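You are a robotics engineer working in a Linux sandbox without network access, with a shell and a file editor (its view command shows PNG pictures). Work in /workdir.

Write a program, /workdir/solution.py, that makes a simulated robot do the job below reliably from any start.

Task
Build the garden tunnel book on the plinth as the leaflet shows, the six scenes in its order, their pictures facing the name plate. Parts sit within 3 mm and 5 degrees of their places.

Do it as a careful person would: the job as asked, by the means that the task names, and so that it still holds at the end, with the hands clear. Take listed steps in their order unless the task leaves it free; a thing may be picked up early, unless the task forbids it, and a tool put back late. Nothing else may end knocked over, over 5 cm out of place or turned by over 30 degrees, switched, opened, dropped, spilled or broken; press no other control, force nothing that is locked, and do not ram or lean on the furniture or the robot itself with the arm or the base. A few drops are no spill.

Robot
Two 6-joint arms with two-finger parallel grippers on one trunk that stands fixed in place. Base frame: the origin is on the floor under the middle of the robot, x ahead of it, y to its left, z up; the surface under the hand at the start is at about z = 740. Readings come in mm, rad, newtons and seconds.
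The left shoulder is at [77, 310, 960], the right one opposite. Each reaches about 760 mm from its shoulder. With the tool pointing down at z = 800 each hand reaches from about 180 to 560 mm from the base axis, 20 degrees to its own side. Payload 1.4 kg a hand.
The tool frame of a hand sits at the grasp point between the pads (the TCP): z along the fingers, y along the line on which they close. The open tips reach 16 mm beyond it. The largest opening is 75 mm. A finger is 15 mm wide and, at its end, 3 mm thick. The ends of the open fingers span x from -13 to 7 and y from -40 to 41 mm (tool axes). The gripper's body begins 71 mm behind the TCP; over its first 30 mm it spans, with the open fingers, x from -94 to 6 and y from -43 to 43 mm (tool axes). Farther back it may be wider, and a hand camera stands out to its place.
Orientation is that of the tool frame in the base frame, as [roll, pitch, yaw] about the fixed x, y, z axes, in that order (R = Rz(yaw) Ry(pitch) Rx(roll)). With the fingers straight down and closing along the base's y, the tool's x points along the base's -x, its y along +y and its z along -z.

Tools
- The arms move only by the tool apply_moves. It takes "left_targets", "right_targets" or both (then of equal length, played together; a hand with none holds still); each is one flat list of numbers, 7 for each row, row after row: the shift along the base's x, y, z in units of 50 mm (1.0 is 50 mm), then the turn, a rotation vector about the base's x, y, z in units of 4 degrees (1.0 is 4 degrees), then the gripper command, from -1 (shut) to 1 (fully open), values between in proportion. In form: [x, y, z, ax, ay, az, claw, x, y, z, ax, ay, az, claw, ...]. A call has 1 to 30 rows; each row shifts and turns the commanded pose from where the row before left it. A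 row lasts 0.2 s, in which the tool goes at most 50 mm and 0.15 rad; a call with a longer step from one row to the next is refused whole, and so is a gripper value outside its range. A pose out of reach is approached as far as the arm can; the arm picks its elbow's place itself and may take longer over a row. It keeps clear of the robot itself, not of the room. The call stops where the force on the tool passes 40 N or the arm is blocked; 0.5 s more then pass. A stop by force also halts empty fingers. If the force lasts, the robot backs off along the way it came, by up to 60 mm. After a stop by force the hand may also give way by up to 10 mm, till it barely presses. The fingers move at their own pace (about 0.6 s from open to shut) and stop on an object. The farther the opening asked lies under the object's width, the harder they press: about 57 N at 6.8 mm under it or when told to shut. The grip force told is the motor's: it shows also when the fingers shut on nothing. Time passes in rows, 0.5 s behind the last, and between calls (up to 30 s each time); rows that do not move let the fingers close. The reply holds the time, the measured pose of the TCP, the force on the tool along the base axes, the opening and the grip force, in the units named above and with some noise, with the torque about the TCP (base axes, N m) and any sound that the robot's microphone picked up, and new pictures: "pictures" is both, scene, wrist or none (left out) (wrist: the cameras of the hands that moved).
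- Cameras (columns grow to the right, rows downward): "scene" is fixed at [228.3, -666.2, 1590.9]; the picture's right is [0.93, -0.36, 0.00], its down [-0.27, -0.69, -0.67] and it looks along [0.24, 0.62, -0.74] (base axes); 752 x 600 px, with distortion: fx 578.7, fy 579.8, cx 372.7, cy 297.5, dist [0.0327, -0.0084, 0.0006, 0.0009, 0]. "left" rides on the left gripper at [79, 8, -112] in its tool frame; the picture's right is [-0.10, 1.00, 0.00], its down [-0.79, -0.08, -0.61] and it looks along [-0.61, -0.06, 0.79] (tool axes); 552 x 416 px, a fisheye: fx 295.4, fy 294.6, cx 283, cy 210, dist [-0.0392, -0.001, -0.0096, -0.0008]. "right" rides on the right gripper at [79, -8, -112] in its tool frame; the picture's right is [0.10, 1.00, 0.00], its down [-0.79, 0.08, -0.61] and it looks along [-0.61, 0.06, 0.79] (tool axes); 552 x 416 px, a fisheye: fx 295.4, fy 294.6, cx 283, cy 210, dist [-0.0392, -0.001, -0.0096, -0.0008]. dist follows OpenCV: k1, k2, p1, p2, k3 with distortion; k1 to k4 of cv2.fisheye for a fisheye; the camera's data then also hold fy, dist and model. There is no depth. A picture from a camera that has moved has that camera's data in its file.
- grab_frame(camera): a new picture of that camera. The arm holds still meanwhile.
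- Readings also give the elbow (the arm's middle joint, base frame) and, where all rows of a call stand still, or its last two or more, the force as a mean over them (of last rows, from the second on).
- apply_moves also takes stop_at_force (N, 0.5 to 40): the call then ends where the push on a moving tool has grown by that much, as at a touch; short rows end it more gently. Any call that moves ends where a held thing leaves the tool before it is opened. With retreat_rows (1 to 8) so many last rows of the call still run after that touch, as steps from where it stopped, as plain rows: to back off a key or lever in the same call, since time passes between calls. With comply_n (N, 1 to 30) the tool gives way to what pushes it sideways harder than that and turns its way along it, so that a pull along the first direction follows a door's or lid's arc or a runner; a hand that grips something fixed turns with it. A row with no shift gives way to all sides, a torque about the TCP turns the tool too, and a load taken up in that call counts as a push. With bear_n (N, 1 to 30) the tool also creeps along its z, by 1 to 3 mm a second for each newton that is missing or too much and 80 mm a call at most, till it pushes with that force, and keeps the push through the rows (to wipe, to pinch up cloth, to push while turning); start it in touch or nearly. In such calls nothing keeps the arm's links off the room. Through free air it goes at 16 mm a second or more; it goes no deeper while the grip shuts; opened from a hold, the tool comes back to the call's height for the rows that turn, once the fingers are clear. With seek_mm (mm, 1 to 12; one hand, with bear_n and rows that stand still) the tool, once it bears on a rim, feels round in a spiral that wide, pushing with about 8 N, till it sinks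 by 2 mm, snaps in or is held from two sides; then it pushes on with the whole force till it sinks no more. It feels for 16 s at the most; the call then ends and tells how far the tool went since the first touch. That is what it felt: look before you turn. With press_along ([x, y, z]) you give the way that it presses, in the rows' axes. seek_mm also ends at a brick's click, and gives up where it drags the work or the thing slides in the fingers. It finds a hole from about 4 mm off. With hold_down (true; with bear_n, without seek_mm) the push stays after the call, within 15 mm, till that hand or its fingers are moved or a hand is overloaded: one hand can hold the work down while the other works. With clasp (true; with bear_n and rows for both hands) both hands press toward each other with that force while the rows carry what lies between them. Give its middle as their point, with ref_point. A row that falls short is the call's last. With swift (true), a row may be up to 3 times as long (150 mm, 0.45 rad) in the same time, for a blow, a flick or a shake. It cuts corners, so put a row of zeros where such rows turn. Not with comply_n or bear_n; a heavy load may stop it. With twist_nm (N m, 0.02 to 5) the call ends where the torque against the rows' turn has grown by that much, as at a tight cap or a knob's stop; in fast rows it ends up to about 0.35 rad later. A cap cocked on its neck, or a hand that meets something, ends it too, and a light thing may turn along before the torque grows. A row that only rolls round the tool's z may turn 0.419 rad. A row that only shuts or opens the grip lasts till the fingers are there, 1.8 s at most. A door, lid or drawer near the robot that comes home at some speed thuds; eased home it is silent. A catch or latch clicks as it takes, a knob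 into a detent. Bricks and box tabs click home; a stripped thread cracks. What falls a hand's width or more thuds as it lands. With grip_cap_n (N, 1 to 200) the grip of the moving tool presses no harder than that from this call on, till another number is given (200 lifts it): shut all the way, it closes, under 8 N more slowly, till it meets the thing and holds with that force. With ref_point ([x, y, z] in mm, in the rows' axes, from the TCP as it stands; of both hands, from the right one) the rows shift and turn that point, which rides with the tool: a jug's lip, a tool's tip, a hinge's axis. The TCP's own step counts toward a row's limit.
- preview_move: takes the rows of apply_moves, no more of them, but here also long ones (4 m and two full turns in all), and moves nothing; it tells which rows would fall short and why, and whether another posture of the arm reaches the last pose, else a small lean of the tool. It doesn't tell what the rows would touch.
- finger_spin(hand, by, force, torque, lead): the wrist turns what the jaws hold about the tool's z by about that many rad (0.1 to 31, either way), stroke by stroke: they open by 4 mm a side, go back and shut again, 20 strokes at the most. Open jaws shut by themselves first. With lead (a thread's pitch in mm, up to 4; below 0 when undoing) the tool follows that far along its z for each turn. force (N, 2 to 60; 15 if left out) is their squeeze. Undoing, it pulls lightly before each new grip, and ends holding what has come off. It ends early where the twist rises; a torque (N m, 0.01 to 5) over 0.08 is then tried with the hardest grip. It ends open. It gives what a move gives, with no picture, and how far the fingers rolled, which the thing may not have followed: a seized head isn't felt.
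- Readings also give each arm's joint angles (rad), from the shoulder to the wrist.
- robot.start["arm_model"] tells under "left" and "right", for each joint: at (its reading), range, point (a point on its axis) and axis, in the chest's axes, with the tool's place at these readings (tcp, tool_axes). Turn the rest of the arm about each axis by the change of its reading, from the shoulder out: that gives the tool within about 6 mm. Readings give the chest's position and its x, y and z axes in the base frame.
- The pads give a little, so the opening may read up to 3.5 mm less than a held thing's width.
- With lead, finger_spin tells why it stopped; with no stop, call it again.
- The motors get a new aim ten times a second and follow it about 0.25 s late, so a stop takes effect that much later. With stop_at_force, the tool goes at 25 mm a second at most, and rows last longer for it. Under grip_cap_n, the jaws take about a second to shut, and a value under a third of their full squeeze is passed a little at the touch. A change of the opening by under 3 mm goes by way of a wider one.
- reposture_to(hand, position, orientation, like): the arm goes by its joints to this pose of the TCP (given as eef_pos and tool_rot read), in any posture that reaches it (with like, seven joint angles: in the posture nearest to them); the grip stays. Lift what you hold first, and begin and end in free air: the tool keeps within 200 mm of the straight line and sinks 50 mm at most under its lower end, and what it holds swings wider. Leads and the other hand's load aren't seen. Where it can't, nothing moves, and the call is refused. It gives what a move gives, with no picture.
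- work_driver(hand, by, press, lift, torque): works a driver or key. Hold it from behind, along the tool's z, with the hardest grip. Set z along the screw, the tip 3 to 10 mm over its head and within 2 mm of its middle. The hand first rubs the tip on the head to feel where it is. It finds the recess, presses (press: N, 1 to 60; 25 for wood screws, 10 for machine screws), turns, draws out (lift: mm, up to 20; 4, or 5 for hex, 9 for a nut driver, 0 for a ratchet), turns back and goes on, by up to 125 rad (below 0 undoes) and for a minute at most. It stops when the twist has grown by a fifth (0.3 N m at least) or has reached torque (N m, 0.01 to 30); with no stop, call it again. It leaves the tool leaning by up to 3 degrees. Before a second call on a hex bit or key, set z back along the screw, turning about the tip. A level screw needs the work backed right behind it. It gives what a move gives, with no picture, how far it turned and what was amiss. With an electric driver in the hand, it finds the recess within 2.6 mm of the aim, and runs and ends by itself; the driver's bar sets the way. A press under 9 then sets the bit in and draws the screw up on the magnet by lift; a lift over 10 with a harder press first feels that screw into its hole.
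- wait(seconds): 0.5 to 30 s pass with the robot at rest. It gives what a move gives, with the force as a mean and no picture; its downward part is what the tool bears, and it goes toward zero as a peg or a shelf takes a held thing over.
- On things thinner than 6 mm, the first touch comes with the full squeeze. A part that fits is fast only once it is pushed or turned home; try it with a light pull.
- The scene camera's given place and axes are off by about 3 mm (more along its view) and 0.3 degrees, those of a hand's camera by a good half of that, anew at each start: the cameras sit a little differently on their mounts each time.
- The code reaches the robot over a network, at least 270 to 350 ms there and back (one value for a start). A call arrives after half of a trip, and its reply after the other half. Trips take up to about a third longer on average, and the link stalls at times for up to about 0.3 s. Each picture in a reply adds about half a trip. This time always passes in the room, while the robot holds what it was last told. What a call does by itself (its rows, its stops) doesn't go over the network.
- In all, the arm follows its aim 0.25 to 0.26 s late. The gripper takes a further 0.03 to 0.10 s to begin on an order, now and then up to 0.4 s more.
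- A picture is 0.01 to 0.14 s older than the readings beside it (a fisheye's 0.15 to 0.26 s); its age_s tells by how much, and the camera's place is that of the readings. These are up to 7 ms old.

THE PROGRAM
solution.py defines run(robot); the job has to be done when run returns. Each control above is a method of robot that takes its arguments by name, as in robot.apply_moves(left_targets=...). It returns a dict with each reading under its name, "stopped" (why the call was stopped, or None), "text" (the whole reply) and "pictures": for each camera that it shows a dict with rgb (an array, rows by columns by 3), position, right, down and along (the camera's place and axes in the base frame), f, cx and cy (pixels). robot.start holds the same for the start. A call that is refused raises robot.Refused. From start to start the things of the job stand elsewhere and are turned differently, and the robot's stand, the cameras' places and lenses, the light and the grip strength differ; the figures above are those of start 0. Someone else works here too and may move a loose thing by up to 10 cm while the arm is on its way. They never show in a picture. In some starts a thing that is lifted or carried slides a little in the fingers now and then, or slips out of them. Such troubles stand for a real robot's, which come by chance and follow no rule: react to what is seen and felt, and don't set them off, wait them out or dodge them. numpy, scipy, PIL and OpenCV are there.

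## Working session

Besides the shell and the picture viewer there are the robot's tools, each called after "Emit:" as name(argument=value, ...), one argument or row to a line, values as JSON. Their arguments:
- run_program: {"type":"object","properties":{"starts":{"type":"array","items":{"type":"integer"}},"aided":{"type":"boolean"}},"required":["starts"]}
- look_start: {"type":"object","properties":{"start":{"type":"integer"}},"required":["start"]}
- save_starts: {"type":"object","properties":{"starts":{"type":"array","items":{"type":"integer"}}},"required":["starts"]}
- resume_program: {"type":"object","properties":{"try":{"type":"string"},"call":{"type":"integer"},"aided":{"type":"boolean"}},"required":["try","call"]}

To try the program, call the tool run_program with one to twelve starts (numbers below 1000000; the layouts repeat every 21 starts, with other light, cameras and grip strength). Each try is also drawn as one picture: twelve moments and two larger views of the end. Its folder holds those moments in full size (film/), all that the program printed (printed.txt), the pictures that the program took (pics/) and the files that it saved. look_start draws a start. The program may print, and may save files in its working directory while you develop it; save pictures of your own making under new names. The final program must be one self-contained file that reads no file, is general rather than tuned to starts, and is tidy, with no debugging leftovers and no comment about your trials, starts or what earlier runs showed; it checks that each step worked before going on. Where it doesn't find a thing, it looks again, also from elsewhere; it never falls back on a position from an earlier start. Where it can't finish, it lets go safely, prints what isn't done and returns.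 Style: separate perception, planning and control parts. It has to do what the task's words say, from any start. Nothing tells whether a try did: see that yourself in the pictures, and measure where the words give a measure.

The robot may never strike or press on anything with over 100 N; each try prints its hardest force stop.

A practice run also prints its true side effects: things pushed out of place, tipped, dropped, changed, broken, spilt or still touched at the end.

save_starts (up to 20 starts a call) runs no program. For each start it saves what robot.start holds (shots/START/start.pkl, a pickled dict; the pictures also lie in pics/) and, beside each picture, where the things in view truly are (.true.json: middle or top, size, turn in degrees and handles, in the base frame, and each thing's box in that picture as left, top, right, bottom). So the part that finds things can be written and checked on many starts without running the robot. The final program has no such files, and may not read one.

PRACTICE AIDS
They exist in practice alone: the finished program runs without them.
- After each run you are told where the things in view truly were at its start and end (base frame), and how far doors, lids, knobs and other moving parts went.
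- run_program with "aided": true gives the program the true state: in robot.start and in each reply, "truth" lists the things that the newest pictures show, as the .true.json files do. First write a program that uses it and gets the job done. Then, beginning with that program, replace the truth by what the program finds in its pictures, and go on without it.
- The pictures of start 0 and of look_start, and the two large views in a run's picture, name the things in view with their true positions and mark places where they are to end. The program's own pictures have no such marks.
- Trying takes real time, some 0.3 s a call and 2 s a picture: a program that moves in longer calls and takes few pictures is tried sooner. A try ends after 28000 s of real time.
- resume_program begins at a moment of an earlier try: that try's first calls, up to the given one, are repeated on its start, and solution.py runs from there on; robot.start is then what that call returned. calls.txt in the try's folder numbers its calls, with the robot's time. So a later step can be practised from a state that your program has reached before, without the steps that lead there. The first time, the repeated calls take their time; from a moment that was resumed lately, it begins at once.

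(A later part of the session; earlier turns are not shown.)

Emit:
run_program(
  starts=[80,81,82,83,84,85,86,87,88,89,90,91],
)

```text
start 80: the program ran to its end; ended at 592 s after 330 calls; force stops 0; side effects: none; picture: runs/015_start80/film.png
truly, at the start (base frame, mm): weighted plinth middle [427.0, -78.0, 753.0], turned 155.0 degrees; grooved wall middle [569.0, 329.0, 799.0], turned -110.0 degrees; grooved wall middle [550.0, 277.0, 799.0], turned -110.0 degrees; blue sky scene middle [574.0, 145.0, 786.0], turned -110.0 degrees; yellow cottage scene middle [491.0, 175.0, 786.0], turned -110.0 degrees; green fence scene middle [450.0, 190.0, 786.0], turned -110.0 degrees; purple vine scene middle [487.0, -254.0, 786.0], turned -86.0 degrees; pink blossom scene middle [532.0, 160.0, 786.0], turned -110.0 degrees; cream arch scene middle [553.0, -249.0, 786.0], turned -86.0 degrees; pergola roof middle [421.0, -357.0, 757.0], turned -83.0 degrees; gold crest middle [609.0, -375.0, 772.0], turned -86.0 degrees; board for walls and scenes middle [534.0, 234.0, 751.0], turned -110.0 degrees; board for roof and scenes middle [539.0, -322.0, 750.0], turned -86.0 degrees
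truly, at the end (base frame, mm): weighted plinth middle [321.0, 5.0, 753.0], turned 131.0 degrees; grooved wall middle [288.0, 42.0, 802.0], turned -49.0 degrees; grooved wall middle [353.0, -33.0, 802.0], turned 131.0 degrees; blue sky scene middle [290.0, -21.0, 803.0], turned 130.0 degrees; yellow cottage scene middle [302.0, -12.0, 803.0], turned 130.0 degrees; green fence scene middle [314.0, -1.0, 803.0], turned 131.0 degrees; purple vine scene middle [326.0, 11.0, 803.0], turned 131.0 degrees; pink blossom scene middle [339.0, 21.0, 803.0], turned 131.0 degrees; cream arch scene middle [350.0, 31.0, 803.0], turned 131.0 degrees; pergola roof middle [321.0, 5.0, 853.0], turned -49.0 degrees; gold crest middle [321.0, 5.0, 871.0], turned 131.0 degrees; board for roof and scenes middle [539.0, -322.0, 750.0], turned -86.0 degrees; board for walls and scenes middle [534.0, 234.0, 751.0], turned -110.0 degrees
[12/330] calls 330 robot time 591.6 real 916

start 81: the program ran to its end; ended at 74 s after 23 calls; force stops 0; side effects: none; picture: runs/015_start81/film.png
truly, at the start (base frame, mm): weighted plinth middle [491.0, -69.0, 753.0], turned 10.0 degrees; grooved wall middle [560.0, 333.0, 799.0], turned -98.0 degrees; grooved wall middle [552.0, 278.0, 799.0], turned -98.0 degrees; blue sky scene middle [603.0, 153.0, 786.0], turned -98.0 degrees; yellow cottage scene middle [516.0, 166.0, 786.0], turned -98.0 degrees; green fence scene middle [472.0, 172.0, 786.0], turned -98.0 degrees; purple vine scene middle [510.0, -246.0, 786.0], turned -89.0 degrees; pink blossom scene middle [559.0, 160.0, 786.0], turned -98.0 degrees; cream arch scene middle [576.0, -244.0, 786.0], turned -89.0 degrees; pergola roof middle [471.0, -445.0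, 760.0], turned 140.0 degrees; gold crest middle [626.0, -373.0, 772.0], turned -89.0 degrees; board for roof and scenes middle [558.0, -316.0, 750.0], turned -89.0 degrees; board for walls and scenes middle [545.0, 232.0, 751.0], turned -98.0 degrees
truly, at the end (base frame, mm): weighted plinth middle [491.0, -69.0, 753.0], turned 10.0 degrees; grooved wall middle [560.0, 333.0, 799.0], turned -98.0 degrees; grooved wall middle [552.0, 278.0, 799.0], turned -98.0 degrees; blue sky scene middle [603.0, 153.0, 786.0], turned -98.0 degrees; yellow cottage scene middle [516.0, 166.0, 786.0], turned -98.0 degrees; green fence scene middle [472.0, 172.0, 786.0], turned -98.0 degrees; purple vine scene middle [510.0, -246.0, 786.0], turned -89.0 degrees; pink blossom scene middle [559.0, 160.0, 786.0], turned -98.0 degrees; cream arch scene middle [576.0, -244.0, 786.0], turned -89.0 degrees; pergola roof middle [471.0, -445.0, 760.0], turned 140.0 degrees; gold crest middle [626.0, -373.0, 772.0], turned -89.0 degrees; board for roof and scenes middle [558.0, -316.0, 750.0], turned -89.0 degrees; tunnel book leaflet middle [788.0, -35.0, 873.0], turned -88.0 degrees; board for walls and scenes middle [545.0, 232.0, 751.0], turned -98.0 degrees; yellow t-shirt middle [780.0, -446.0, 774.0], its own corners (two of the hem, then the upper outer ends) [[758.0, -476.0, 741.0], [769.0, -418.0, 741.0], [748.0, -352.0, 741.0], [824.0, -496.0, 741.0]], the middle of its top edge [784.0, -411.0, 800.0], 17% lying open
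[1/15] the plinth is not where it was; trying again
[1/17] the plinth is not where it was; trying again
[1/19] the plinth is not where it was; trying again
[1/21] the plinth is not where it was; trying again
[1/23] the plinth is not where it was
[1/23] NOT DONE
[1/23] calls 23 robot time 72.8 real 139

start 82: the program ran to its end; ended at 593 s after 341 calls; force stops 0; side effects: none; picture: runs/015_start82/film.png
truly, at the start (base frame, mm): weighted plinth middle [425.0, 47.0, 753.0], turned 93.0 degrees; grooved wall middle [530.0, 439.0, 799.0], turned -88.0 degrees; grooved wall middle [532.0, 384.0, 799.0], turned -88.0 degrees; blue sky scene middle [604.0, 270.0, 786.0], turned -88.0 degrees; yellow cottage scene middle [516.0, 267.0, 786.0], turned -88.0 degrees; green fence scene middle [472.0, 266.0, 786.0], turned -88.0 degrees; purple vine scene middle [496.0, -162.0, 786.0], turned -93.0 degrees; pink blossom scene middle [560.0, 269.0, 786.0], turned -88.0 degrees; cream arch scene middle [562.0, -165.0, 786.0], turned -93.0 degrees; pergola roof middle [450.0, -340.0, 760.0], turned -104.0 degrees; gold crest middle [602.0, -297.0, 772.0], turned -93.0 degrees; board for roof and scenes middle [539.0, -236.0, 750.0], turned -93.0 degrees; board for walls and scenes middle [534.0, 338.0, 751.0], turned -88.0 degrees
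truly, at the end (base frame, mm): weighted plinth middle [325.0, 4.0, 753.0], turned 133.0 degrees; grooved wall middle [292.0, 40.0, 802.0], turned -47.0 degrees; grooved wall middle [359.0, -33.0, 802.0], turned 133.0 degrees; blue sky scene middle [296.0, -24.0, 803.0], turned 132.0 degrees; yellow cottage scene middle [308.0, -13.0, 803.0], turned 132.0 degrees; green fence scene middle [320.0, -2.0, 803.0], turned 133.0 degrees; purple vine scene middle [332.0, 9.0, 803.0], turned 133.0 degrees; pink blossom scene middle [343.0, 20.0, 803.0], turned 132.0 degrees; cream arch scene middle [355.0, 31.0, 803.0], turned 133.0 degrees; pergola roof middle [326.0, 4.0, 853.0], turned -47.0 degrees; gold crest middle [325.0, 5.0, 871.0], turned 133.0 degrees; board for walls and scenes middle [534.0, 338.0, 751.0], turned -88.0 degrees; board for roof and scenes middle [539.0, -236.0, 750.0], turned -93.0 degrees
[12/341] calls 341 robot time 593.1 real 955

start 83: the program ran to its end; ended at 565 s after 329 calls; force stops 0; side effects: none; picture: runs/015_start83/film.png
truly, at the start (base frame, mm): weighted plinth middle [334.0, -34.0, 753.0], turned -81.0 degrees; grooved wall middle [546.0, 309.0, 799.0], turned -95.0 degrees; grooved wall middle [541.0, 254.0, 799.0], turned -95.0 degrees; blue sky scene middle [599.0, 132.0, 786.0], turned -95.0 degrees; yellow cottage scene middle [512.0, 140.0, 786.0], turned -95.0 degrees; green fence scene middle [468.0, 144.0, 786.0], turned -95.0 degrees; purple vine scene middle [492.0, -235.0, 786.0], turned -88.0 degrees; pink blossom scene middle [555.0, 136.0, 786.0], turned -95.0 degrees; cream arch scene middle [558.0, -233.0, 786.0], turned -88.0 degrees; pergola roof middle [398.0, -228.0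, 757.0], turned 68.0 degrees; gold crest middle [609.0, -361.0, 772.0], turned -88.0 degrees; board for walls and scenes middle [537.0, 208.0, 751.0], turned -95.0 degrees; board for roof and scenes middle [541.0, -305.0, 750.0], turned -88.0 degrees
truly, at the end (base frame, mm): weighted plinth middle [318.0, 1.0, 753.0], turned -49.0 degrees; grooved wall middle [351.0, -36.0, 802.0], turned 131.0 degrees; grooved wall middle [285.0, 39.0, 802.0], turned -49.0 degrees; blue sky scene middle [348.0, 27.0, 803.0], turned -49.0 degrees; yellow cottage scene middle [336.0, 16.0, 803.0], turned -49.0 degrees; green fence scene middle [325.0, 6.0, 803.0], turned -49.0 degrees; purple vine scene middle [312.0, -4.0, 803.0], turned -49.0 degrees; pink blossom scene middle [300.0, -15.0, 803.0], turned -49.0 degrees; cream arch scene middle [288.0, -25.0, 803.0], turned -49.0 degrees; pergola roof middle [318.0, 2.0, 853.0], turned -49.0 degrees; gold crest middle [318.0, 1.0, 871.0], turned -49.0 degrees; board for roof and scenes middle [540.0, -305.0, 750.0], turned -88.0 degrees; board for walls and scenes middle [537.0, 208.0, 751.0], turned -95.0 degrees
[12/329] calls 329 robot time 564.9 real 924

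start 84: the program ran to its end; ended at 603 s after 355 calls; force stops 0; side effects: none; picture: runs/015_start84/film.png
truly, at the start (base frame, mm): weighted plinth middle [371.0, -4.0, 753.0], turned 120.0 degrees; grooved wall middle [535.0, 379.0, 799.0], turned -90.0 degrees; grooved wall middle [535.0, 324.0, 799.0], turned -90.0 degrees; blue sky scene middle [604.0, 207.0, 786.0], turned -90.0 degrees; yellow cottage scene middle [516.0, 208.0, 786.0], turned -90.0 degrees; green fence scene middle [472.0, 208.0, 786.0], turned -90.0 degrees; purple vine scene middle [481.0, -215.0, 786.0], turned -77.0 degrees; pink blossom scene middle [560.0, 208.0, 786.0], turned -90.0 degrees; cream arch scene middle [545.0, -200.0, 786.0], turned -77.0 degrees; pergola roof middle [468.0, -382.0, 760.0], turned 116.0 degrees; gold crest middle [620.0, -315.0, 772.0], turned -77.0 degrees; board for walls and scenes middle [535.0, 278.0, 751.0], turned -90.0 degrees; board for roof and scenes middle [542.0, -274.0, 750.0], turned -77.0 degrees
truly, at the end (base frame, mm): weighted plinth middle [329.0, 5.0, 753.0], turned 133.0 degrees; grooved wall middle [295.0, 41.0, 802.0], turned -47.0 degrees; grooved wall middle [363.0, -32.0, 802.0], turned 133.0 degrees; blue sky scene middle [298.0, -22.0, 803.0], turned 133.0 degrees; yellow cottage scene middle [311.0, -12.0, 803.0], turned 132.0 degrees; green fence scene middle [323.0, -1.0, 803.0], turned 132.0 degrees; purple vine scene middle [335.0, 11.0, 803.0], turned 133.0 degrees; pink blossom scene middle [347.0, 20.0, 803.0], turned 133.0 degrees; cream arch scene middle [359.0, 32.0, 803.0], turned 133.0 degrees; pergola roof middle [329.0, 5.0, 853.0], turned 132.0 degrees; gold crest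 middle [330.0, 4.0, 871.0], turned 132.0 degrees; board for walls and scenes middle [535.0, 278.0, 751.0], turned -90.0 degrees; board for roof and scenes middle [542.0, -275.0, 750.0], turned -77.0 degrees
[11/287] the right arm has stopped: stopped in row 9 (right hand): the held thing left the tool; the commanded pose is 
[12/355] calls 355 robot time 603.3 real 944

start 85: the program ran to its end; ended at 581 s after 345 calls; force stops 0; side effects: none; picture: runs/015_start85/film.png
truly, at the start (base frame, mm): weighted plinth middle [354.0, 89.0, 753.0], turned -104.0 degrees; grooved wall middle [543.0, 489.0, 799.0], turned -92.0 degrees; grooved wall middle [541.0, 434.0, 799.0], turned -92.0 degrees; blue sky scene middle [604.0, 315.0, 786.0], turned -92.0 degrees; yellow cottage scene middle [516.0, 319.0, 786.0], turned -92.0 degrees; green fence scene middle [472.0, 320.0, 786.0], turned -92.0 degrees; purple vine scene middle [489.0, -94.0, 786.0], turned -92.0 degrees; pink blossom scene middle [560.0, 317.0, 786.0], turned -92.0 degrees; cream arch scene middle [555.0, -97.0, 786.0], turned -92.0 degrees; pergola roof middle [457.0, -283.0, 760.0], turned -147.0 degrees; gold crest middle [597.0, -228.0, 772.0], turned -92.0 degrees; board for walls and scenes middle [539.0, 388.0, 751.0], turned -92.0 degrees; board for roof and scenes middle [533.0, -168.0, 750.0], turned -92.0 degrees
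truly, at the end (base frame, mm): weighted plinth middle [315.0, -1.0, 753.0], turned -50.0 degrees; grooved wall middle [347.0, -39.0, 802.0], turned 130.0 degrees; grooved wall middle [283.0, 37.0, 802.0], turned -50.0 degrees; blue sky scene middle [346.0, 25.0, 803.0], turned -50.0 degrees; yellow cottage scene middle [334.0, 15.0, 803.0], turned -50.0 degrees; green fence scene middle [321.0, 3.0, 803.0], turned -50.0 degrees; purple vine scene middle [309.0, -5.0, 803.0], turned -50.0 degrees; pink blossom scene middle [296.0, -16.0, 803.0], turned -50.0 degrees; cream arch scene middle [285.0, -26.0, 803.0], turned -50.0 degrees; pergola roof middle [316.0, -1.0, 853.0], turned 130.0 degrees; gold crest middle [316.0, 0.0, 871.0], turned -50.0 degrees; board for walls and scenes middle [539.0, 388.0, 751.0], turned -92.0 degrees; board for roof and scenes middle [533.0, -168.0, 750.0], turned -92.0 degrees
[12/345] calls 345 robot time 581.1 real 953

start 86: the program ran to its end; ended at 599 s after 375 calls; force stops 0; side effects: none; picture: runs/015_start86/film.png
truly, at the start (base frame, mm): weighted plinth middle [589.0, -8.0, 753.0], turned -92.0 degrees; grooved wall middle [530.0, 331.0, 799.0], turned -90.0 degrees; grooved wall middle [530.0, 276.0, 799.0], turned -90.0 degrees; blue sky scene middle [598.0, 160.0, 786.0], turned -90.0 degrees; yellow cottage scene middle [510.0, 160.0, 786.0], turned -90.0 degrees; green fence scene middle [466.0, 160.0, 786.0], turned -90.0 degrees; purple vine scene middle [484.0, -248.0, 786.0], turned -90.0 degrees; pink blossom scene middle [554.0, 160.0, 786.0], turned -90.0 degrees; cream arch scene middle [550.0, -248.0, 786.0], turned -90.0 degrees; pergola roof middle [371.0, -25.0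, 751.0], turned 37.0 degrees; gold crest middle [596.0, -378.0, 772.0], turned -90.0 degrees; board for walls and scenes middle [530.0, 230.0, 751.0], turned -90.0 degrees; board for roof and scenes middle [530.0, -320.0, 750.0], turned -90.0 degrees
truly, at the end (base frame, mm): weighted plinth middle [326.0, -29.0, 753.0], turned -51.0 degrees; grooved wall middle [357.0, -67.0, 802.0], turned 129.0 degrees; grooved wall middle [295.0, 10.0, 802.0], turned -51.0 degrees; blue sky scene middle [357.0, -3.0, 803.0], turned -51.0 degrees; yellow cottage scene middle [345.0, -15.0, 803.0], turned -51.0 degrees; green fence scene middle [333.0, -25.0, 803.0], turned -51.0 degrees; purple vine scene middle [320.0, -34.0, 803.0], turned -51.0 degrees; pink blossom scene middle [308.0, -44.0, 803.0], turned -51.0 degrees; cream arch scene middle [296.0, -54.0, 803.0], turned -51.0 degrees; pergola roof middle [327.0, -29.0, 853.0], turned -51.0 degrees; gold crest middle [327.0, -28.0, 871.0], turned -51.0 degrees; board for roof and scenes middle [530.0, -320.0, 750.0], turned -90.0 degrees; board for walls and scenes middle [530.0, 230.0, 751.0], turned -90.0 degrees
[12/375] calls 375 robot time 598.8 real 992

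start 87: the program ran to its end; ended at 610 s after 358 calls; force stops 0; side effects: none; picture: runs/015_start87/film.png
truly, at the start (base frame, mm): weighted plinth middle [546.0, -31.0, 753.0], turned 95.0 degrees; grooved wall middle [536.0, 365.0, 799.0], turned -95.0 degrees; grooved wall middle [532.0, 310.0, 799.0], turned -95.0 degrees; blue sky scene middle [590.0, 188.0, 786.0], turned -95.0 degrees; yellow cottage scene middle [503.0, 195.0, 786.0], turned -95.0 degrees; green fence scene middle [459.0, 199.0, 786.0], turned -95.0 degrees; purple vine scene middle [484.0, -198.0, 786.0], turned -90.0 degrees; pink blossom scene middle [546.0, 192.0, 786.0], turned -95.0 degrees; cream arch scene middle [550.0, -198.0, 786.0], turned -90.0 degrees; pergola roof middle [512.0, -375.0, 760.0], turned 83.0 degrees; gold crest middle [596.0, -328.0, 772.0], turned -90.0 degrees; board for roof and scenes middle [530.0, -270.0, 750.0], turned -90.0 degrees; board for walls and scenes middle [528.0, 264.0, 751.0], turned -95.0 degrees
truly, at the end (base frame, mm): weighted plinth middle [327.0, -1.0, 753.0], turned 130.0 degrees; grooved wall middle [295.0, 37.0, 802.0], turned -50.0 degrees; grooved wall middle [359.0, -39.0, 802.0], turned 130.0 degrees; blue sky scene middle [296.0, -26.0, 803.0], turned 130.0 degrees; yellow cottage scene middle [308.0, -16.0, 803.0], turned 130.0 degrees; green fence scene middle [320.0, -5.0, 803.0], turned 130.0 degrees; purple vine scene middle [333.0, 5.0, 803.0], turned 130.0 degrees; pink blossom scene middle [346.0, 14.0, 803.0], turned 130.0 degrees; cream arch scene middle [357.0, 26.0, 803.0], turned 130.0 degrees; pergola roof middle [328.0, -1.0, 853.0], turned 130.0 degrees; gold crest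 middle [328.0, -1.0, 871.0], turned 130.0 degrees; board for walls and scenes middle [528.0, 264.0, 751.0], turned -95.0 degrees; board for roof and scenes middle [529.0, -270.0, 750.0], turned -90.0 degrees
[4/89] the second wall has not gone in; trying again
[12/358] calls 358 robot time 610.3 real 1009

start 88: the program ran to its end; ended at 142 s after 73 calls; force stops 0; side effects: none; picture: runs/015_start88/film.png
truly, at the start (base frame, mm): weighted plinth middle [455.0, 12.0, 753.0], turned 131.0 degrees; grooved wall middle [549.0, 375.0, 799.0], turned -94.0 degrees; grooved wall middle [545.0, 320.0, 799.0], turned -94.0 degrees; blue sky scene middle [605.0, 199.0, 786.0], turned -94.0 degrees; yellow cottage scene middle [517.0, 205.0, 786.0], turned -94.0 degrees; green fence scene middle [473.0, 208.0, 786.0], turned -94.0 degrees; purple vine scene middle [480.0, -209.0, 786.0], turned -82.0 degrees; pink blossom scene middle [561.0, 202.0, 786.0], turned -94.0 degrees; cream arch scene middle [545.0, -199.0, 786.0], turned -82.0 degrees; pergola roof middle [462.0, -389.0, 760.0], turned -146.0 degrees; gold crest middle [610.0, -321.0, 772.0], turned -82.0 degrees; board for walls and scenes middle [542.0, 274.0, 751.0], turned -94.0 degrees; board for roof and scenes middle [536.0, -273.0, 750.0], turned -82.0 degrees
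truly, at the end (base frame, mm): weighted plinth middle [324.0, 6.0, 753.0], turned 134.0 degrees; grooved wall middle [549.0, 375.0, 799.0], turned -94.0 degrees; grooved wall middle [545.0, 320.0, 799.0], turned -94.0 degrees; blue sky scene middle [605.0, 199.0, 786.0], turned -94.0 degrees; yellow cottage scene middle [517.0, 205.0, 786.0], turned -94.0 degrees; green fence scene middle [473.0, 208.0, 786.0], turned -94.0 degrees; purple vine scene middle [480.0, -209.0, 786.0], turned -82.0 degrees; pink blossom scene middle [561.0, 202.0, 786.0], turned -94.0 degrees; cream arch scene middle [545.0, -199.0, 786.0], turned -82.0 degrees; pergola roof middle [462.0, -389.0, 760.0], turned -146.0 degrees; gold crest middle [610.0, -321.0, 772.0], turned -82.0 degrees; board for walls and scenes middle [542.0, 274.0, 751.0], turned -94.0 degrees; board for roof and scenes middle [536.0, -273.0, 750.0], turned -82.0 degrees; pink t-shirt middle [782.0, 406.0, 773.0], its own corners (two of the hem, then the upper outer ends) [[717.0, 400.0, 741.0], [765.0, 405.0, 741.0], [816.0, 307.0, 741.0], [728.0, 479.0, 741.0]], the middle of its top edge [858.0, 393.0, 742.0], 19% lying open
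[1/26] the left arm has stopped: stopped in row 9 (left hand): the held thing left the tool; the commanded pose is no
[1/28] the plinth has been moved; trying again
[3/55] the first wall has slipped out; trying again
[3/61] cannot find: first wall; trying again
[3/65] cannot find: first wall; trying again
[3/69] cannot find: first wall; trying again
[3/73] cannot find: first wall
[3/73] NOT DONE
[3/73] calls 73 robot time 141.2 real 221

start 89: the program ran to its end; ended at 633 s after 346 calls; force stops 0; side effects: none; picture: runs/015_start89/film.png
truly, at the start (base frame, mm): weighted plinth middle [456.0, 110.0, 753.0], turned -162.0 degrees; grooved wall middle [536.0, 460.0, 799.0], turned -94.0 degrees; grooved wall middle [533.0, 405.0, 799.0], turned -94.0 degrees; blue sky scene middle [593.0, 285.0, 786.0], turned -94.0 degrees; yellow cottage scene middle [505.0, 291.0, 786.0], turned -94.0 degrees; green fence scene middle [461.0, 293.0, 786.0], turned -94.0 degrees; purple vine scene middle [506.0, -111.0, 786.0], turned -88.0 degrees; pink blossom scene middle [549.0, 288.0, 786.0], turned -94.0 degrees; cream arch scene middle [572.0, -108.0, 786.0], turned -88.0 degrees; pergola roof middle [433.0, -275.0, 758.0], turned 35.0 degrees; gold crest middle [623.0, -237.0, 772.0], turned -88.0 degrees; board for roof and scenes middle [555.0, -181.0, 750.0], turned -88.0 degrees; board for walls and scenes middle [530.0, 359.0, 751.0], turned -94.0 degrees
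truly, at the end (base frame, mm): weighted plinth middle [323.0, 6.0, 753.0], turned 132.0 degrees; grooved wall middle [290.0, 43.0, 802.0], turned -48.0 degrees; grooved wall middle [356.0, -31.0, 802.0], turned 132.0 degrees; blue sky scene middle [293.0, -21.0, 803.0], turned 132.0 degrees; yellow cottage scene middle [305.0, -10.0, 803.0], turned 132.0 degrees; green fence scene middle [317.0, 1.0, 803.0], turned 132.0 degrees; purple vine scene middle [329.0, 11.0, 803.0], turned 132.0 degrees; pink blossom scene middle [341.0, 23.0, 803.0], turned 132.0 degrees; cream arch scene middle [353.0, 33.0, 803.0], turned 132.0 degrees; pergola roof middle [323.0, 6.0, 853.0], turned 132.0 degrees; gold crest middle [323.0, 6.0, 871.0], turned 132.0 degrees; board for walls and scenes middle [530.0, 359.0, 751.0], turned -94.0 degrees; board for roof and scenes middle [553.0, -182.0, 750.0], turned -89.0 degrees
[12/346] calls 346 robot time 633.0 real 1023

start 90: the program ran to its end; ended at 183 s after 84 calls; force stops 0; side effects: none; picture: runs/015_start90/film.png
truly, at the start (base frame, mm): weighted plinth middle [493.0, 85.0, 753.0], turned -9.0 degrees; grooved wall middle [525.0, 428.0, 799.0], turned -90.0 degrees; grooved wall middle [525.0, 373.0, 799.0], turned -90.0 degrees; blue sky scene middle [594.0, 257.0, 786.0], turned -90.0 degrees; yellow cottage scene middle [506.0, 256.0, 786.0], turned -90.0 degrees; green fence scene middle [462.0, 256.0, 786.0], turned -90.0 degrees; purple vine scene middle [492.0, -136.0, 786.0], turned -87.0 degrees; pink blossom scene middle [550.0, 257.0, 786.0], turned -90.0 degrees; cream arch scene middle [558.0, -133.0, 786.0], turned -87.0 degrees; pergola roof middle [455.0, -338.0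, 760.0], turned -57.0 degrees; gold crest middle [610.0, -260.0, 772.0], turned -87.0 degrees; board for roof and scenes middle [542.0, -205.0, 750.0], turned -87.0 degrees; board for walls and scenes middle [525.0, 326.0, 751.0], turned -90.0 degrees
truly, at the end (base frame, mm): weighted plinth middle [320.0, 4.0, 753.0], turned -49.0 degrees; grooved wall middle [353.0, -33.0, 802.0], turned 131.0 degrees; grooved wall middle [288.0, 41.0, 802.0], turned -49.0 degrees; blue sky scene middle [594.0, 257.0, 786.0], turned -90.0 degrees; yellow cottage scene middle [506.0, 256.0, 786.0], turned -90.0 degrees; green fence scene middle [462.0, 256.0, 786.0], turned -90.0 degrees; purple vine scene middle [492.0, -136.0, 786.0], turned -87.0 degrees; pink blossom scene middle [550.0, 256.0, 786.0], turned -90.0 degrees; cream arch scene middle [558.0, -133.0, 786.0], turned -87.0 degrees; pergola roof middle [455.0, -338.0, 760.0], turned -57.0 degrees; gold crest middle [610.0, -260.0, 772.0], turned -87.0 degrees; board for roof and scenes middle [542.0, -205.0, 750.0], turned -87.0 degrees; yellow t-shirt middle [781.0, -346.0, 774.0], its own corners (two of the hem, then the upper outer ends) [[758.0, -376.0, 741.0], [769.0, -318.0, 741.0], [748.0, -251.0, 741.0], [824.0, -396.0, 741.0]], the middle of its top edge [784.0, -311.0, 800.0], 17% lying open; tunnel book leaflet middle [771.0, 93.0, 873.0], turned -93.0 degrees
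[4/72] the second wall has slipped out; trying again
[4/78] the second wall is not where it was; trying again
[4/80] the second wall is not where it was; trying again
[4/82] the second wall is not where it was; trying again
[4/84] the second wall is not where it was
[4/84] NOT DONE
[4/84] calls 84 robot time 182.5 real 290

start 91: the program ran to its end; ended at 591 s after 347 calls; force stops 0; side effects: none; picture: runs/015_start91/film.png
truly, at the start (base frame, mm): weighted plinth middle [371.0, 36.0, 753.0], turned -5.0 degrees; grooved wall middle [525.0, 399.0, 799.0], turned -90.0 degrees; grooved wall middle [524.0, 344.0, 799.0], turned -90.0 degrees; blue sky scene middle [592.0, 227.0, 786.0], turned -90.0 degrees; yellow cottage scene middle [504.0, 228.0, 786.0], turned -90.0 degrees; green fence scene middle [460.0, 228.0, 786.0], turned -90.0 degrees; purple vine scene middle [475.0, -143.0, 786.0], turned -79.0 degrees; pink blossom scene middle [548.0, 227.0, 786.0], turned -90.0 degrees; cream arch scene middle [540.0, -130.0, 786.0], turned -79.0 degrees; pergola roof middle [515.0, -296.0, 760.0], turned 66.0 degrees; gold crest middle [611.0, -249.0, 772.0], turned -79.0 degrees; board for walls and scenes middle [524.0, 297.0, 751.0], turned -90.0 degrees; board for roof and scenes middle [535.0, -205.0, 750.0], turned -79.0 degrees
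truly, at the end (base frame, mm): weighted plinth middle [323.0, 8.0, 753.0], turned -48.0 degrees; grooved wall middle [356.0, -29.0, 802.0], turned 132.0 degrees; grooved wall middle [290.0, 45.0, 802.0], turned -48.0 degrees; blue sky scene middle [352.0, 34.0, 803.0], turned -48.0 degrees; yellow cottage scene middle [341.0, 23.0, 803.0], turned -48.0 degrees; green fence scene middle [330.0, 13.0, 803.0], turned -48.0 degrees; purple vine scene middle [317.0, 3.0, 803.0], turned -48.0 degrees; pink blossom scene middle [306.0, -9.0, 803.0], turned -49.0 degrees; cream arch scene middle [294.0, -19.0, 803.0], turned -48.0 degrees; pergola roof middle [324.0, 8.0, 853.0], turned -48.0 degrees; gold crest middle [324.0, 7.0, 871.0], turned -48.0 degrees; board for walls and scenes middle [524.0, 297.0, 751.0], turned -90.0 degrees; board for roof and scenes middle [534.0, -205.0, 750.0], turned -79.0 degrees
[11/282] the right arm has stopped: stopped in row 9 (right hand): the held thing left the tool; the commanded pose is 
[12/347] calls 347 robot time 590.9 real 963
```

```bash
cd /workdir && cat src/a_geometry.py src/b_models.py src/g_control.py
```

```text
"""Builds the garden tunnel book: two walls, six scenes, the roof and the crest.

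Perception keeps one estimate of all parts and of both arms' errors, and corrects it by
fitting the parts' edges to each picture. Planning picks grips that the arms can reach.
Control moves the hands by that estimate. Lengths are in mm, angles in degrees, joints in rad.
"""
import functools
import itertools

import cv2
import numpy as np
from scipy.spatial import ConvexHull
from scipy.spatial.transform import Rotation

SIDES = ("left", "right")
TABLE = 740.0


# ---------------------------------------------------------------- geometry

def frame(rot=np.eye(3), pos=(0, 0, 0)):
    pose = np.eye(4)
    pose[:3, :3], pose[:3, 3] = rot, pos
    return pose


def shift(x=0.0, y=0.0, z=0.0):
    return frame(pos=(x, y, z))


def step(six):
    """The pose of a shift and a rotation vector."""
    return frame(cv2.Rodrigues(np.radians(np.asarray(six[3:], float)))[0], six[:3])


def unstep(pose):
    return np.r_[pose[:3, 3], Rotation.from_matrix(pose[:3, :3]).as_rotvec(degrees=True)]


def turn(x=0.0, y=0.0, z=0.0):
    return step((0, 0, 0, x, y, z))


def inv(pose):
    return frame(pose[:3, :3].T, -pose[:3, :3].T @ pose[:3, 3])


def apply(pose, points):
    return np.asarray(points, float) @ pose[:3, :3].T + pose[:3, 3]


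def skew(v):
    return np.array([[0, -v[2], v[1]], [v[2], 0, -v[0]], [-v[1], v[0], 0]])


def adjoint(pose):
    """Turns a small motion given in a pose's own axes into one of the base frame."""
    rot = pose[:3, :3]
    return np.block([[rot, np.radians(skew(pose[:3, 3]) @ rot)], [np.zeros((3, 3)), rot]])


def gap(a, b):
    """Distance and angle between two poses."""
    six = unstep(inv(a) @ b)
    return np.linalg.norm(six[:3]), np.linalg.norm(six[3:])


def blend(a, b, share):
    six = unstep(inv(a) @ b)
    return a @ step(six * share)


def heading(pose):
    return np.degrees(np.arctan2(pose[1, 0], pose[0, 0]))


def level(pose):
    """The pose on the table that lies under this one."""
    return shift(*pose[:2, 3], TABLE) @ turn(z=heading(pose))


DOWN = turn(y=180)


class Arm:
    """Kinematics of one arm as its motors read it."""
    WRIST = (-45, 0, -166)
    SHOULDER, UPPER, FORE, LINK, BEND = 20.0, 264.0, 252.2, 74.1, 0.2402
    STRAIGHT = 0.91   # cosine of the elbow's angle; an arm that is straighter does not come to rest
    MOVING = [0, 1, 3, 4, 5, 6]

    def __init__(self, model, chest):
        self.at, self.range, points, axes = (
            np.array(model[key], float)[self.MOVING] for key in ("at", "range", "point", "axis"))
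        self.points = points + chest
        self.axes = axes / np.linalg.norm(axes, axis=1, keepdims=True)
        self.base = self.points[0]
        self.tool = frame(Rotation.from_matrix(np.transpose(model["tool_axes"])).as_matrix(),
                          np.add(model["tcp"], chest))

    def chain(self, joints):
        """The tool's pose, and a point and the direction of each joint's axis."""
        pose, points, axes = np.eye(4), [], []
        for point, axis, angle in zip(self.points, self.axes, joints - self.at):
            points.append(apply(pose, point))
            axes.append(pose[:3, :3] @ axis)
            rot = cv2.Rodrigues(axis * angle)[0]
            pose = pose @ frame(rot, point - rot @ point)
        return pose @ self.tool, np.array(points), np.array(axes)

    def solve(self, pose):
        """Joint angles for a pose of the tool, and how far they stay from their limits."""
        hand = self.axes[0, 2]
        wrist = apply(pose, self.WRIST) - self.base
        swing = np.arctan2(wrist[1], wrist[0])
        out = np.array([np.cos(swing), np.sin(swing), 0])
        across = np.array([-out[1], out[0], 0])
        along = pose[:3, 2]
        lean = np.arcsin(np.clip(along @ across, -1, 1))
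        pitch = np.arctan2(along @ out, along[2]) % (2 * np.pi)
        far = wrist @ out - self.SHOULDER - self.LINK * np.sin(pitch)
        high = wrist[2] + self.base[2] - self.points[1, 2] - self.LINK * np.cos(pitch)
        span = (far ** 2 + high ** 2 - self.UPPER ** 2 - self.FORE ** 2) / (2 * self.UPPER * self.FORE)
        elbow = np.arccos(np.clip(span, -1, 1))
        lift = np.arctan2(far, high) - np.arctan2(self.FORE * np.sin(elbow),
                                                  self.UPPER + self.FORE * np.cos(elbow))
        unrolled = skew(across) @ along
        roll = np.arctan2(skew(unrolled) @ pose[:3, 0] @ along, unrolled @ pose[:3, 0])
        bend = elbow + self.BEND
        joints = np.array([hand * swing, lift, bend, pitch - lift - bend, np.pi / 2 - hand * lean, hand * roll])
        room = min((joints - self.range[:, 0]).min(), (self.range[:, 1] - joints).min(), 2 * (self.STRAIGHT - span))
        return joints, room

    def room(self, *poses):
        return min(self.solve(pose)[1] for pose in poses)

    def loads(self, joints):
        """How hard the hand's weight bears on the shoulder, the elbow and the wrist, in shares."""
        tool, points, axes = self.chain(joints)
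        return np.cross(axes[1:4], apply(tool, (-45, 0, -110)) - points[1:4])[:, 2] / (-400, -250, -100)


# ---------------------------------------------------------------- the kit: shapes made of convex pieces

COLOURS = dict(   # of faces that look up, in a light in which the table has its colour
    table=(135, 160, 135), board=(100, 105, 98), rim=(186, 172, 112), holder=(178, 145, 90),
    wood=(102, 77, 51), brass=(250, 222, 86), slot=(25, 14, 7), wall=(235, 242, 205),
    groove=(80, 74, 54), roof=(85, 132, 85), ridge=(4, 12, 3), gold=(290, 236, 86),
    blue=(180, 248, 264), yellow=(248, 210, 62), green=(136, 204, 110), purple=(164, 130, 194),
    pink=(304, 184, 202), cream=(340, 336, 262), fence=(300, 340, 260), card=(148, 146, 112),
    gripper=(30, 30, 26))
WALLS = ("first wall", "second wall")
SCENES = ("blue", "yellow", "green", "purple", "pink", "cream")   # from the back to the name plate
BOARDS = {   # where each board's holders are, and what stands in them
    "wall board": {"first wall": (-50, 0), "second wall": (-105.3, 0),
                   "green": (70, -66), "yellow": (70, -22), "pink": (70, 22), "blue": (70, 66)},
    "roof board": {"purple": (-72.3, -43.5), "cream": (-72.3, 22.5), "crest": (58.2, 65.8)}}
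BOARD_TOP, HOLDER_FLOOR = 6.7, 8.7


def corners(*spans):
    return list(itertools.product(*spans))


def both(half, middle=0):
    return middle - half, middle + half


def box(colour, xs, ys, zs):
    return colour, corners(xs, ys, zs)


def sheet(colour, outline, half):
    return colour, [(x, y, z) for x, z in outline for y in both(half)]


def plinth_pieces():
    """The name plate is on the side of -y."""
    return [box("wood", both(79.75), both(63.65), (1.65, 12)), box("wood", both(74), both(60), (12, 26)),
            box("brass", both(30), (-60.5, -60), (14.5, 24.5)),
            *(box("slot", both(4, x), both(40), (25, 26.02)) for x in both(53))]


def wall_pieces():
    """A plate with a foot below, a tab on top and flared grooves on the side of +x."""
    grooves = (np.arange(6) - 2.5) * 16
    lows = [(-50, -48)] + [(y + 1.6, y + 4) for y in grooves]
    highs = [(y - 1.6, y - 4) for y in grooves] + [(50, 48)]
    return [box("wall", both(4), both(50), (14, 90)),
            ("wall", corners(both(4), both(20), (90, 96)) + corners(both(2.1), both(17.6), (100,))),
            ("wall", corners(both(4), both(39.5), (3, 14)) + corners(both(2), both(38), (0,))),
            *(("wall", corners((4, 11), (low[0], high[0]), (14, 81.4)) + corners((4, 11), (low[1], high[1]), (86,)))
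              for low, high in zip(lows, highs)),
            *(box("groove", (4, 10.95), both(1.6, y), (14, 77.4)) for y in grooves)]


def roof_pieces():
    """A plate with six windows, two slots for the tabs and a slotted ridge."""
    plates = [(both(40.2), both(15))]
    for s in (-1, 1):
        plates += [(both(40.2), (s * 46.9, s * 54)), ((s * 40.2, s * 48.4), both(54)), ((s * 57.4, s * 66), both(54))]
        for t in (-1, 1):
            plates += [((s * 48.4, s * 57.4), (t * 20.6, t * 54)), ((s * 12.4, s * 15.5), (t * 15, t * 46.9))]
    return [box("roof", both(31.8), both(12), (6, 22)), box("ridge", both(15.3), both(2.35), (21, 22.02)),
            *(box("roof", xs, ys, (0, 6)) for xs, ys in plates)]


def board_pieces(name):
    pieces = [box("board", both(130), both(95), (BOARD_TOP - 0.3, BOARD_TOP)),
              box("rim", both(130), both(95), (0, BOARD_TOP - 0.3))]
    for part, (x, y) in BOARDS[name].items():
        long, wide, top = (9.7, 46, 23) if part in WALLS else (54.7, 7.6, 17.3) if part in SCENES else (21.8, 8.1, 19)
        pieces.append(box("holder", both(long, x), both(wide, y), (BOARD_TOP, top)))
    return pieces


def scene_pieces(colour):
    """A frame with its cut-outs; the picture is on the side of -y."""
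    sill = dict(blue=73.6, yellow=32, green=21, purple=16.5, pink=11, cream=10)[colour]
    outlines = [[(-45.5, 0), (-48, 2.5), (-48, sill), (48, sill), (48, 2.5), (45.5, 0)]]
    if colour != "blue":
        outlines += [corners(xs, zs) for xs, zs in
                     (((-48, -37), (sill, 73.6)), ((37, 48), (sill, 73.6)), (both(37), (67, 73.6)))]
    borders = dict(
        purple=[[(-22, 16.5), (-27, 23)], [(-27, 23), (-20, 31), (-27, 41)],
                [(-27, 41), (-18.5, 49), (-24, 58.5)], [(-24, 58.5), (-13, 67)]],
        pink=[[(23, 11), (28, 18)], [(28, 18), (21, 27), (29, 37)],
              [(29, 37), (22, 47), (28, 57)], [(28, 57), (17, 67)]],
        cream=[[(s * x, z) for x, z in edge] for s in (-1, 1)
               for edge in ([(36.9, 44), (29, 60)], [(29, 60), (12, 67)])])
    outlines += [edge + [(37 * np.sign(x), z) for x, z in (edge[0], edge[-1])] for edge in borders.get(colour, [])]
    if colour == "yellow":
        outlines.append([(-20, 32), (-20, 42), (-6, 56), (8, 42), (8, 32)])
    pickets = [[(x - 2.5, 21), (x - 2.5, 30.5), (x, 33), (x + 2.5, 30.5), (x + 2.5, 21)] for x in range(-33, 34, 11)]
    return ([sheet(colour, outline, 1.1) for outline in outlines]
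            + [sheet("fence", outline, 1.1) for outline in pickets if colour == "green"])


def crest_pieces():
    head = [(s * x, z) for s in (-1, 1) for x, z in ((14.7, 17.5), (23.4, 26.5), (17.3, 41.3))] + [(0, 47)]
    return [("gold", corners(both(14.7), both(2), (2, 17.5)) + corners(both(13), both(1.3), (0,))),
            sheet("gold", head, 2)]


def finger_pieces(sign):
    """One finger from its tip upward; its pad lies in the plane y = 0."""
    cuts = [(15, 5.75, -6.5, 0.1, 0.1, 2.8), (-12.8, 6.7, -28.4, 0.45, 0.45, 7.0),
            (-51, 7.0, -66, 2.8, 4.1, 22.5), (-66, 7.0, -96, 3.7, 4.1, 24.5)]
    rings = [[(front, sign * a, z), (back, sign * b, z), *corners((front, back), (sign * thick,), (z,))]
             for z, front, back, a, b, thick in cuts]
    return [("gripper", low + high) for low, high in zip(rings, rings[1:])]


def palm_pieces():
    return [box("gripper", (-96, 7), both(46), (-101, -57))]


def kit():
    """The shape of each thing on the table, by name."""
    shapes = {"plinth": Shape(plinth_pieces()), "roof": Shape(roof_pieces()), "crest": Shape(crest_pieces())}
    shapes.update({name: Shape(board_pieces(name)) for name in BOARDS})
    shapes.update({name: Shape(wall_pieces()) for name in WALLS})
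    shapes.update({name: Shape(scene_pieces(name), back="card") for name in SCENES})
    return shapes


# ---------------------------------------------------------------- control: moving the hands

class Trouble(Exception):
    """A step has not worked."""


def change(a, b):
    """The shift and turn from one pose to another, in the base's axes."""
    return np.r_[b[:3, 3] - a[:3, 3], Rotation.from_matrix(b[:3, :3] @ a[:3, :3].T).as_rotvec(degrees=True)]


class Driver:
    """Moves the hands to true poses and hands the readings on to the estimate."""
    ROW_MM, ROW_DEG, OPEN = 40.0, 7.5, 75.0

    def __init__(self, robot, world):
        self.robot, self.world = robot, world
        self.jaws = {side: self.OPEN for side in SIDES}
        self.lag = {side: np.zeros(6) for side in SIDES}

    def play(self, hand, readings, rest=1, **options):
        """Sends the steps along these readings, and then rows that stand still."""
        steps = [change(a, b) for a, b in zip([hand.reading] + readings, readings)] + [np.zeros(6)] * rest
        rows = [[*six[:3] / 50, *six[3:] / 4, 2 * self.jaws[hand.side] / self.OPEN - 1] for six in steps]
        goal = ([hand.reading] + readings)[-1]
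        for first in range(0, len(rows), 30):
            targets = {hand.side + "_targets": np.ravel(rows[first:first + 30]).tolist()}
            reply = self.robot.apply_moves(**targets, **options)
            for each in self.world.hands.values():
                each.read(reply)
            remark(reply, hand, goal)  # DEV
            if reply["stopped"]:
                raise Trouble(f"the {hand.side} arm has stopped: {reply['stopped']}")
        self.lag[hand.side] += change(hand.reading, goal)

    def follow(self, hand, *legs):
        """Plays the legs of a path with as few rows as keep close to it, pausing at the end of each."""
        rows = [hand.reading]
        for leg in filter(None, legs):
            fine = rows[-1:]
            for reading in map(hand.reading_for, leg):
                start = fine[-1]
                far, angle = gap(start, reading)
                count = int(max(far / self.ROW_MM, angle / self.ROW_DEG) * 4) + 1
                fine += [blend(start, reading, (k + 1) / count) for k in range(count)]
            for here, after in zip(fine[1:], fine[2:]):
                far, angle = gap(rows[-1], after)
                bend = gap(rows[-1], here)[0] + gap(here, after)[0] - far
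                if far > self.ROW_MM or angle > self.ROW_DEG or bend > 0.7:
                    rows.append(here)
            rows += fine[-1:] * 2
        self.play(hand, rows[1:], rest=0)

    def glide(self, hand, poses, pace, **options):
        """Moves the tool in straight lines through true poses, by so many mm a row."""
        rows = [hand.reading]
        for pose in poses:
            start, goal = rows[-1], hand.reading_for(pose)
            far, angle = gap(start, goal)
            count = int(max(far / pace, angle / 2.5)) + 1
            rows += [blend(start, goal, (k + 1) / count) for k in range(count)]
        self.play(hand, rows[1:], **options)

    def lift(self, hand, far):
        path = ladder(hand, hand.pose(), far)[1:]
        try:
            self.follow(hand, path)
        except Trouble:   # a finger that brushes what it has let go of ends the move
            if self.world.held(hand):
                raise
            self.follow(hand, path[-1:])

    def park(self, hand):
        if gap(hand.pose(), rest_pose(hand))[0] > 40:
            self.follow(hand, *route(self.world, hand, rest_pose(hand)))

    def make_way(self, hand):
        """Parks a hand; first the other one, if that is in its way."""
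        other = self.world.other(hand)
        if leeway(self.world, hand, rest_pose(hand)) < min(0, leeway(self.world, other, rest_pose(other))):
            self.park(other)
        self.park(hand)

    def travel(self, hand, pose):
        """Takes the tool over all things to a pose; the other hand makes way if it has to."""
        if leeway(self.world, hand, pose) < APART:
            self.make_way(self.world.other(hand))
        self.follow(hand, *route(self.world, hand, pose))
        if gap(hand.pose(), pose)[0] > 40:
            raise Trouble(f"the {hand.side} hand has not got to its place")

    def set_jaws(self, hand, opening, **options):
        self.jaws[hand.side] = opening
        self.play(hand, [], rest=2, **options)
        self.lag[hand.side] = np.zeros(6)

    def relax(self, hand, sink):
        """Takes back the pull that the soft joints have built up since the jaws were set, and sinks a little."""
        back, pose = shift(z=-sink) @ step(-self.lag[hand.side]), hand.pose()
        self.follow(hand, [frame(back[:3, :3] @ pose[:3, :3], pose[:3, 3] + back[:3, 3])])

    def snap(self, hand):
        return Picture(self.robot.grab_frame(camera=hand.side)["pictures"][hand.side])
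```

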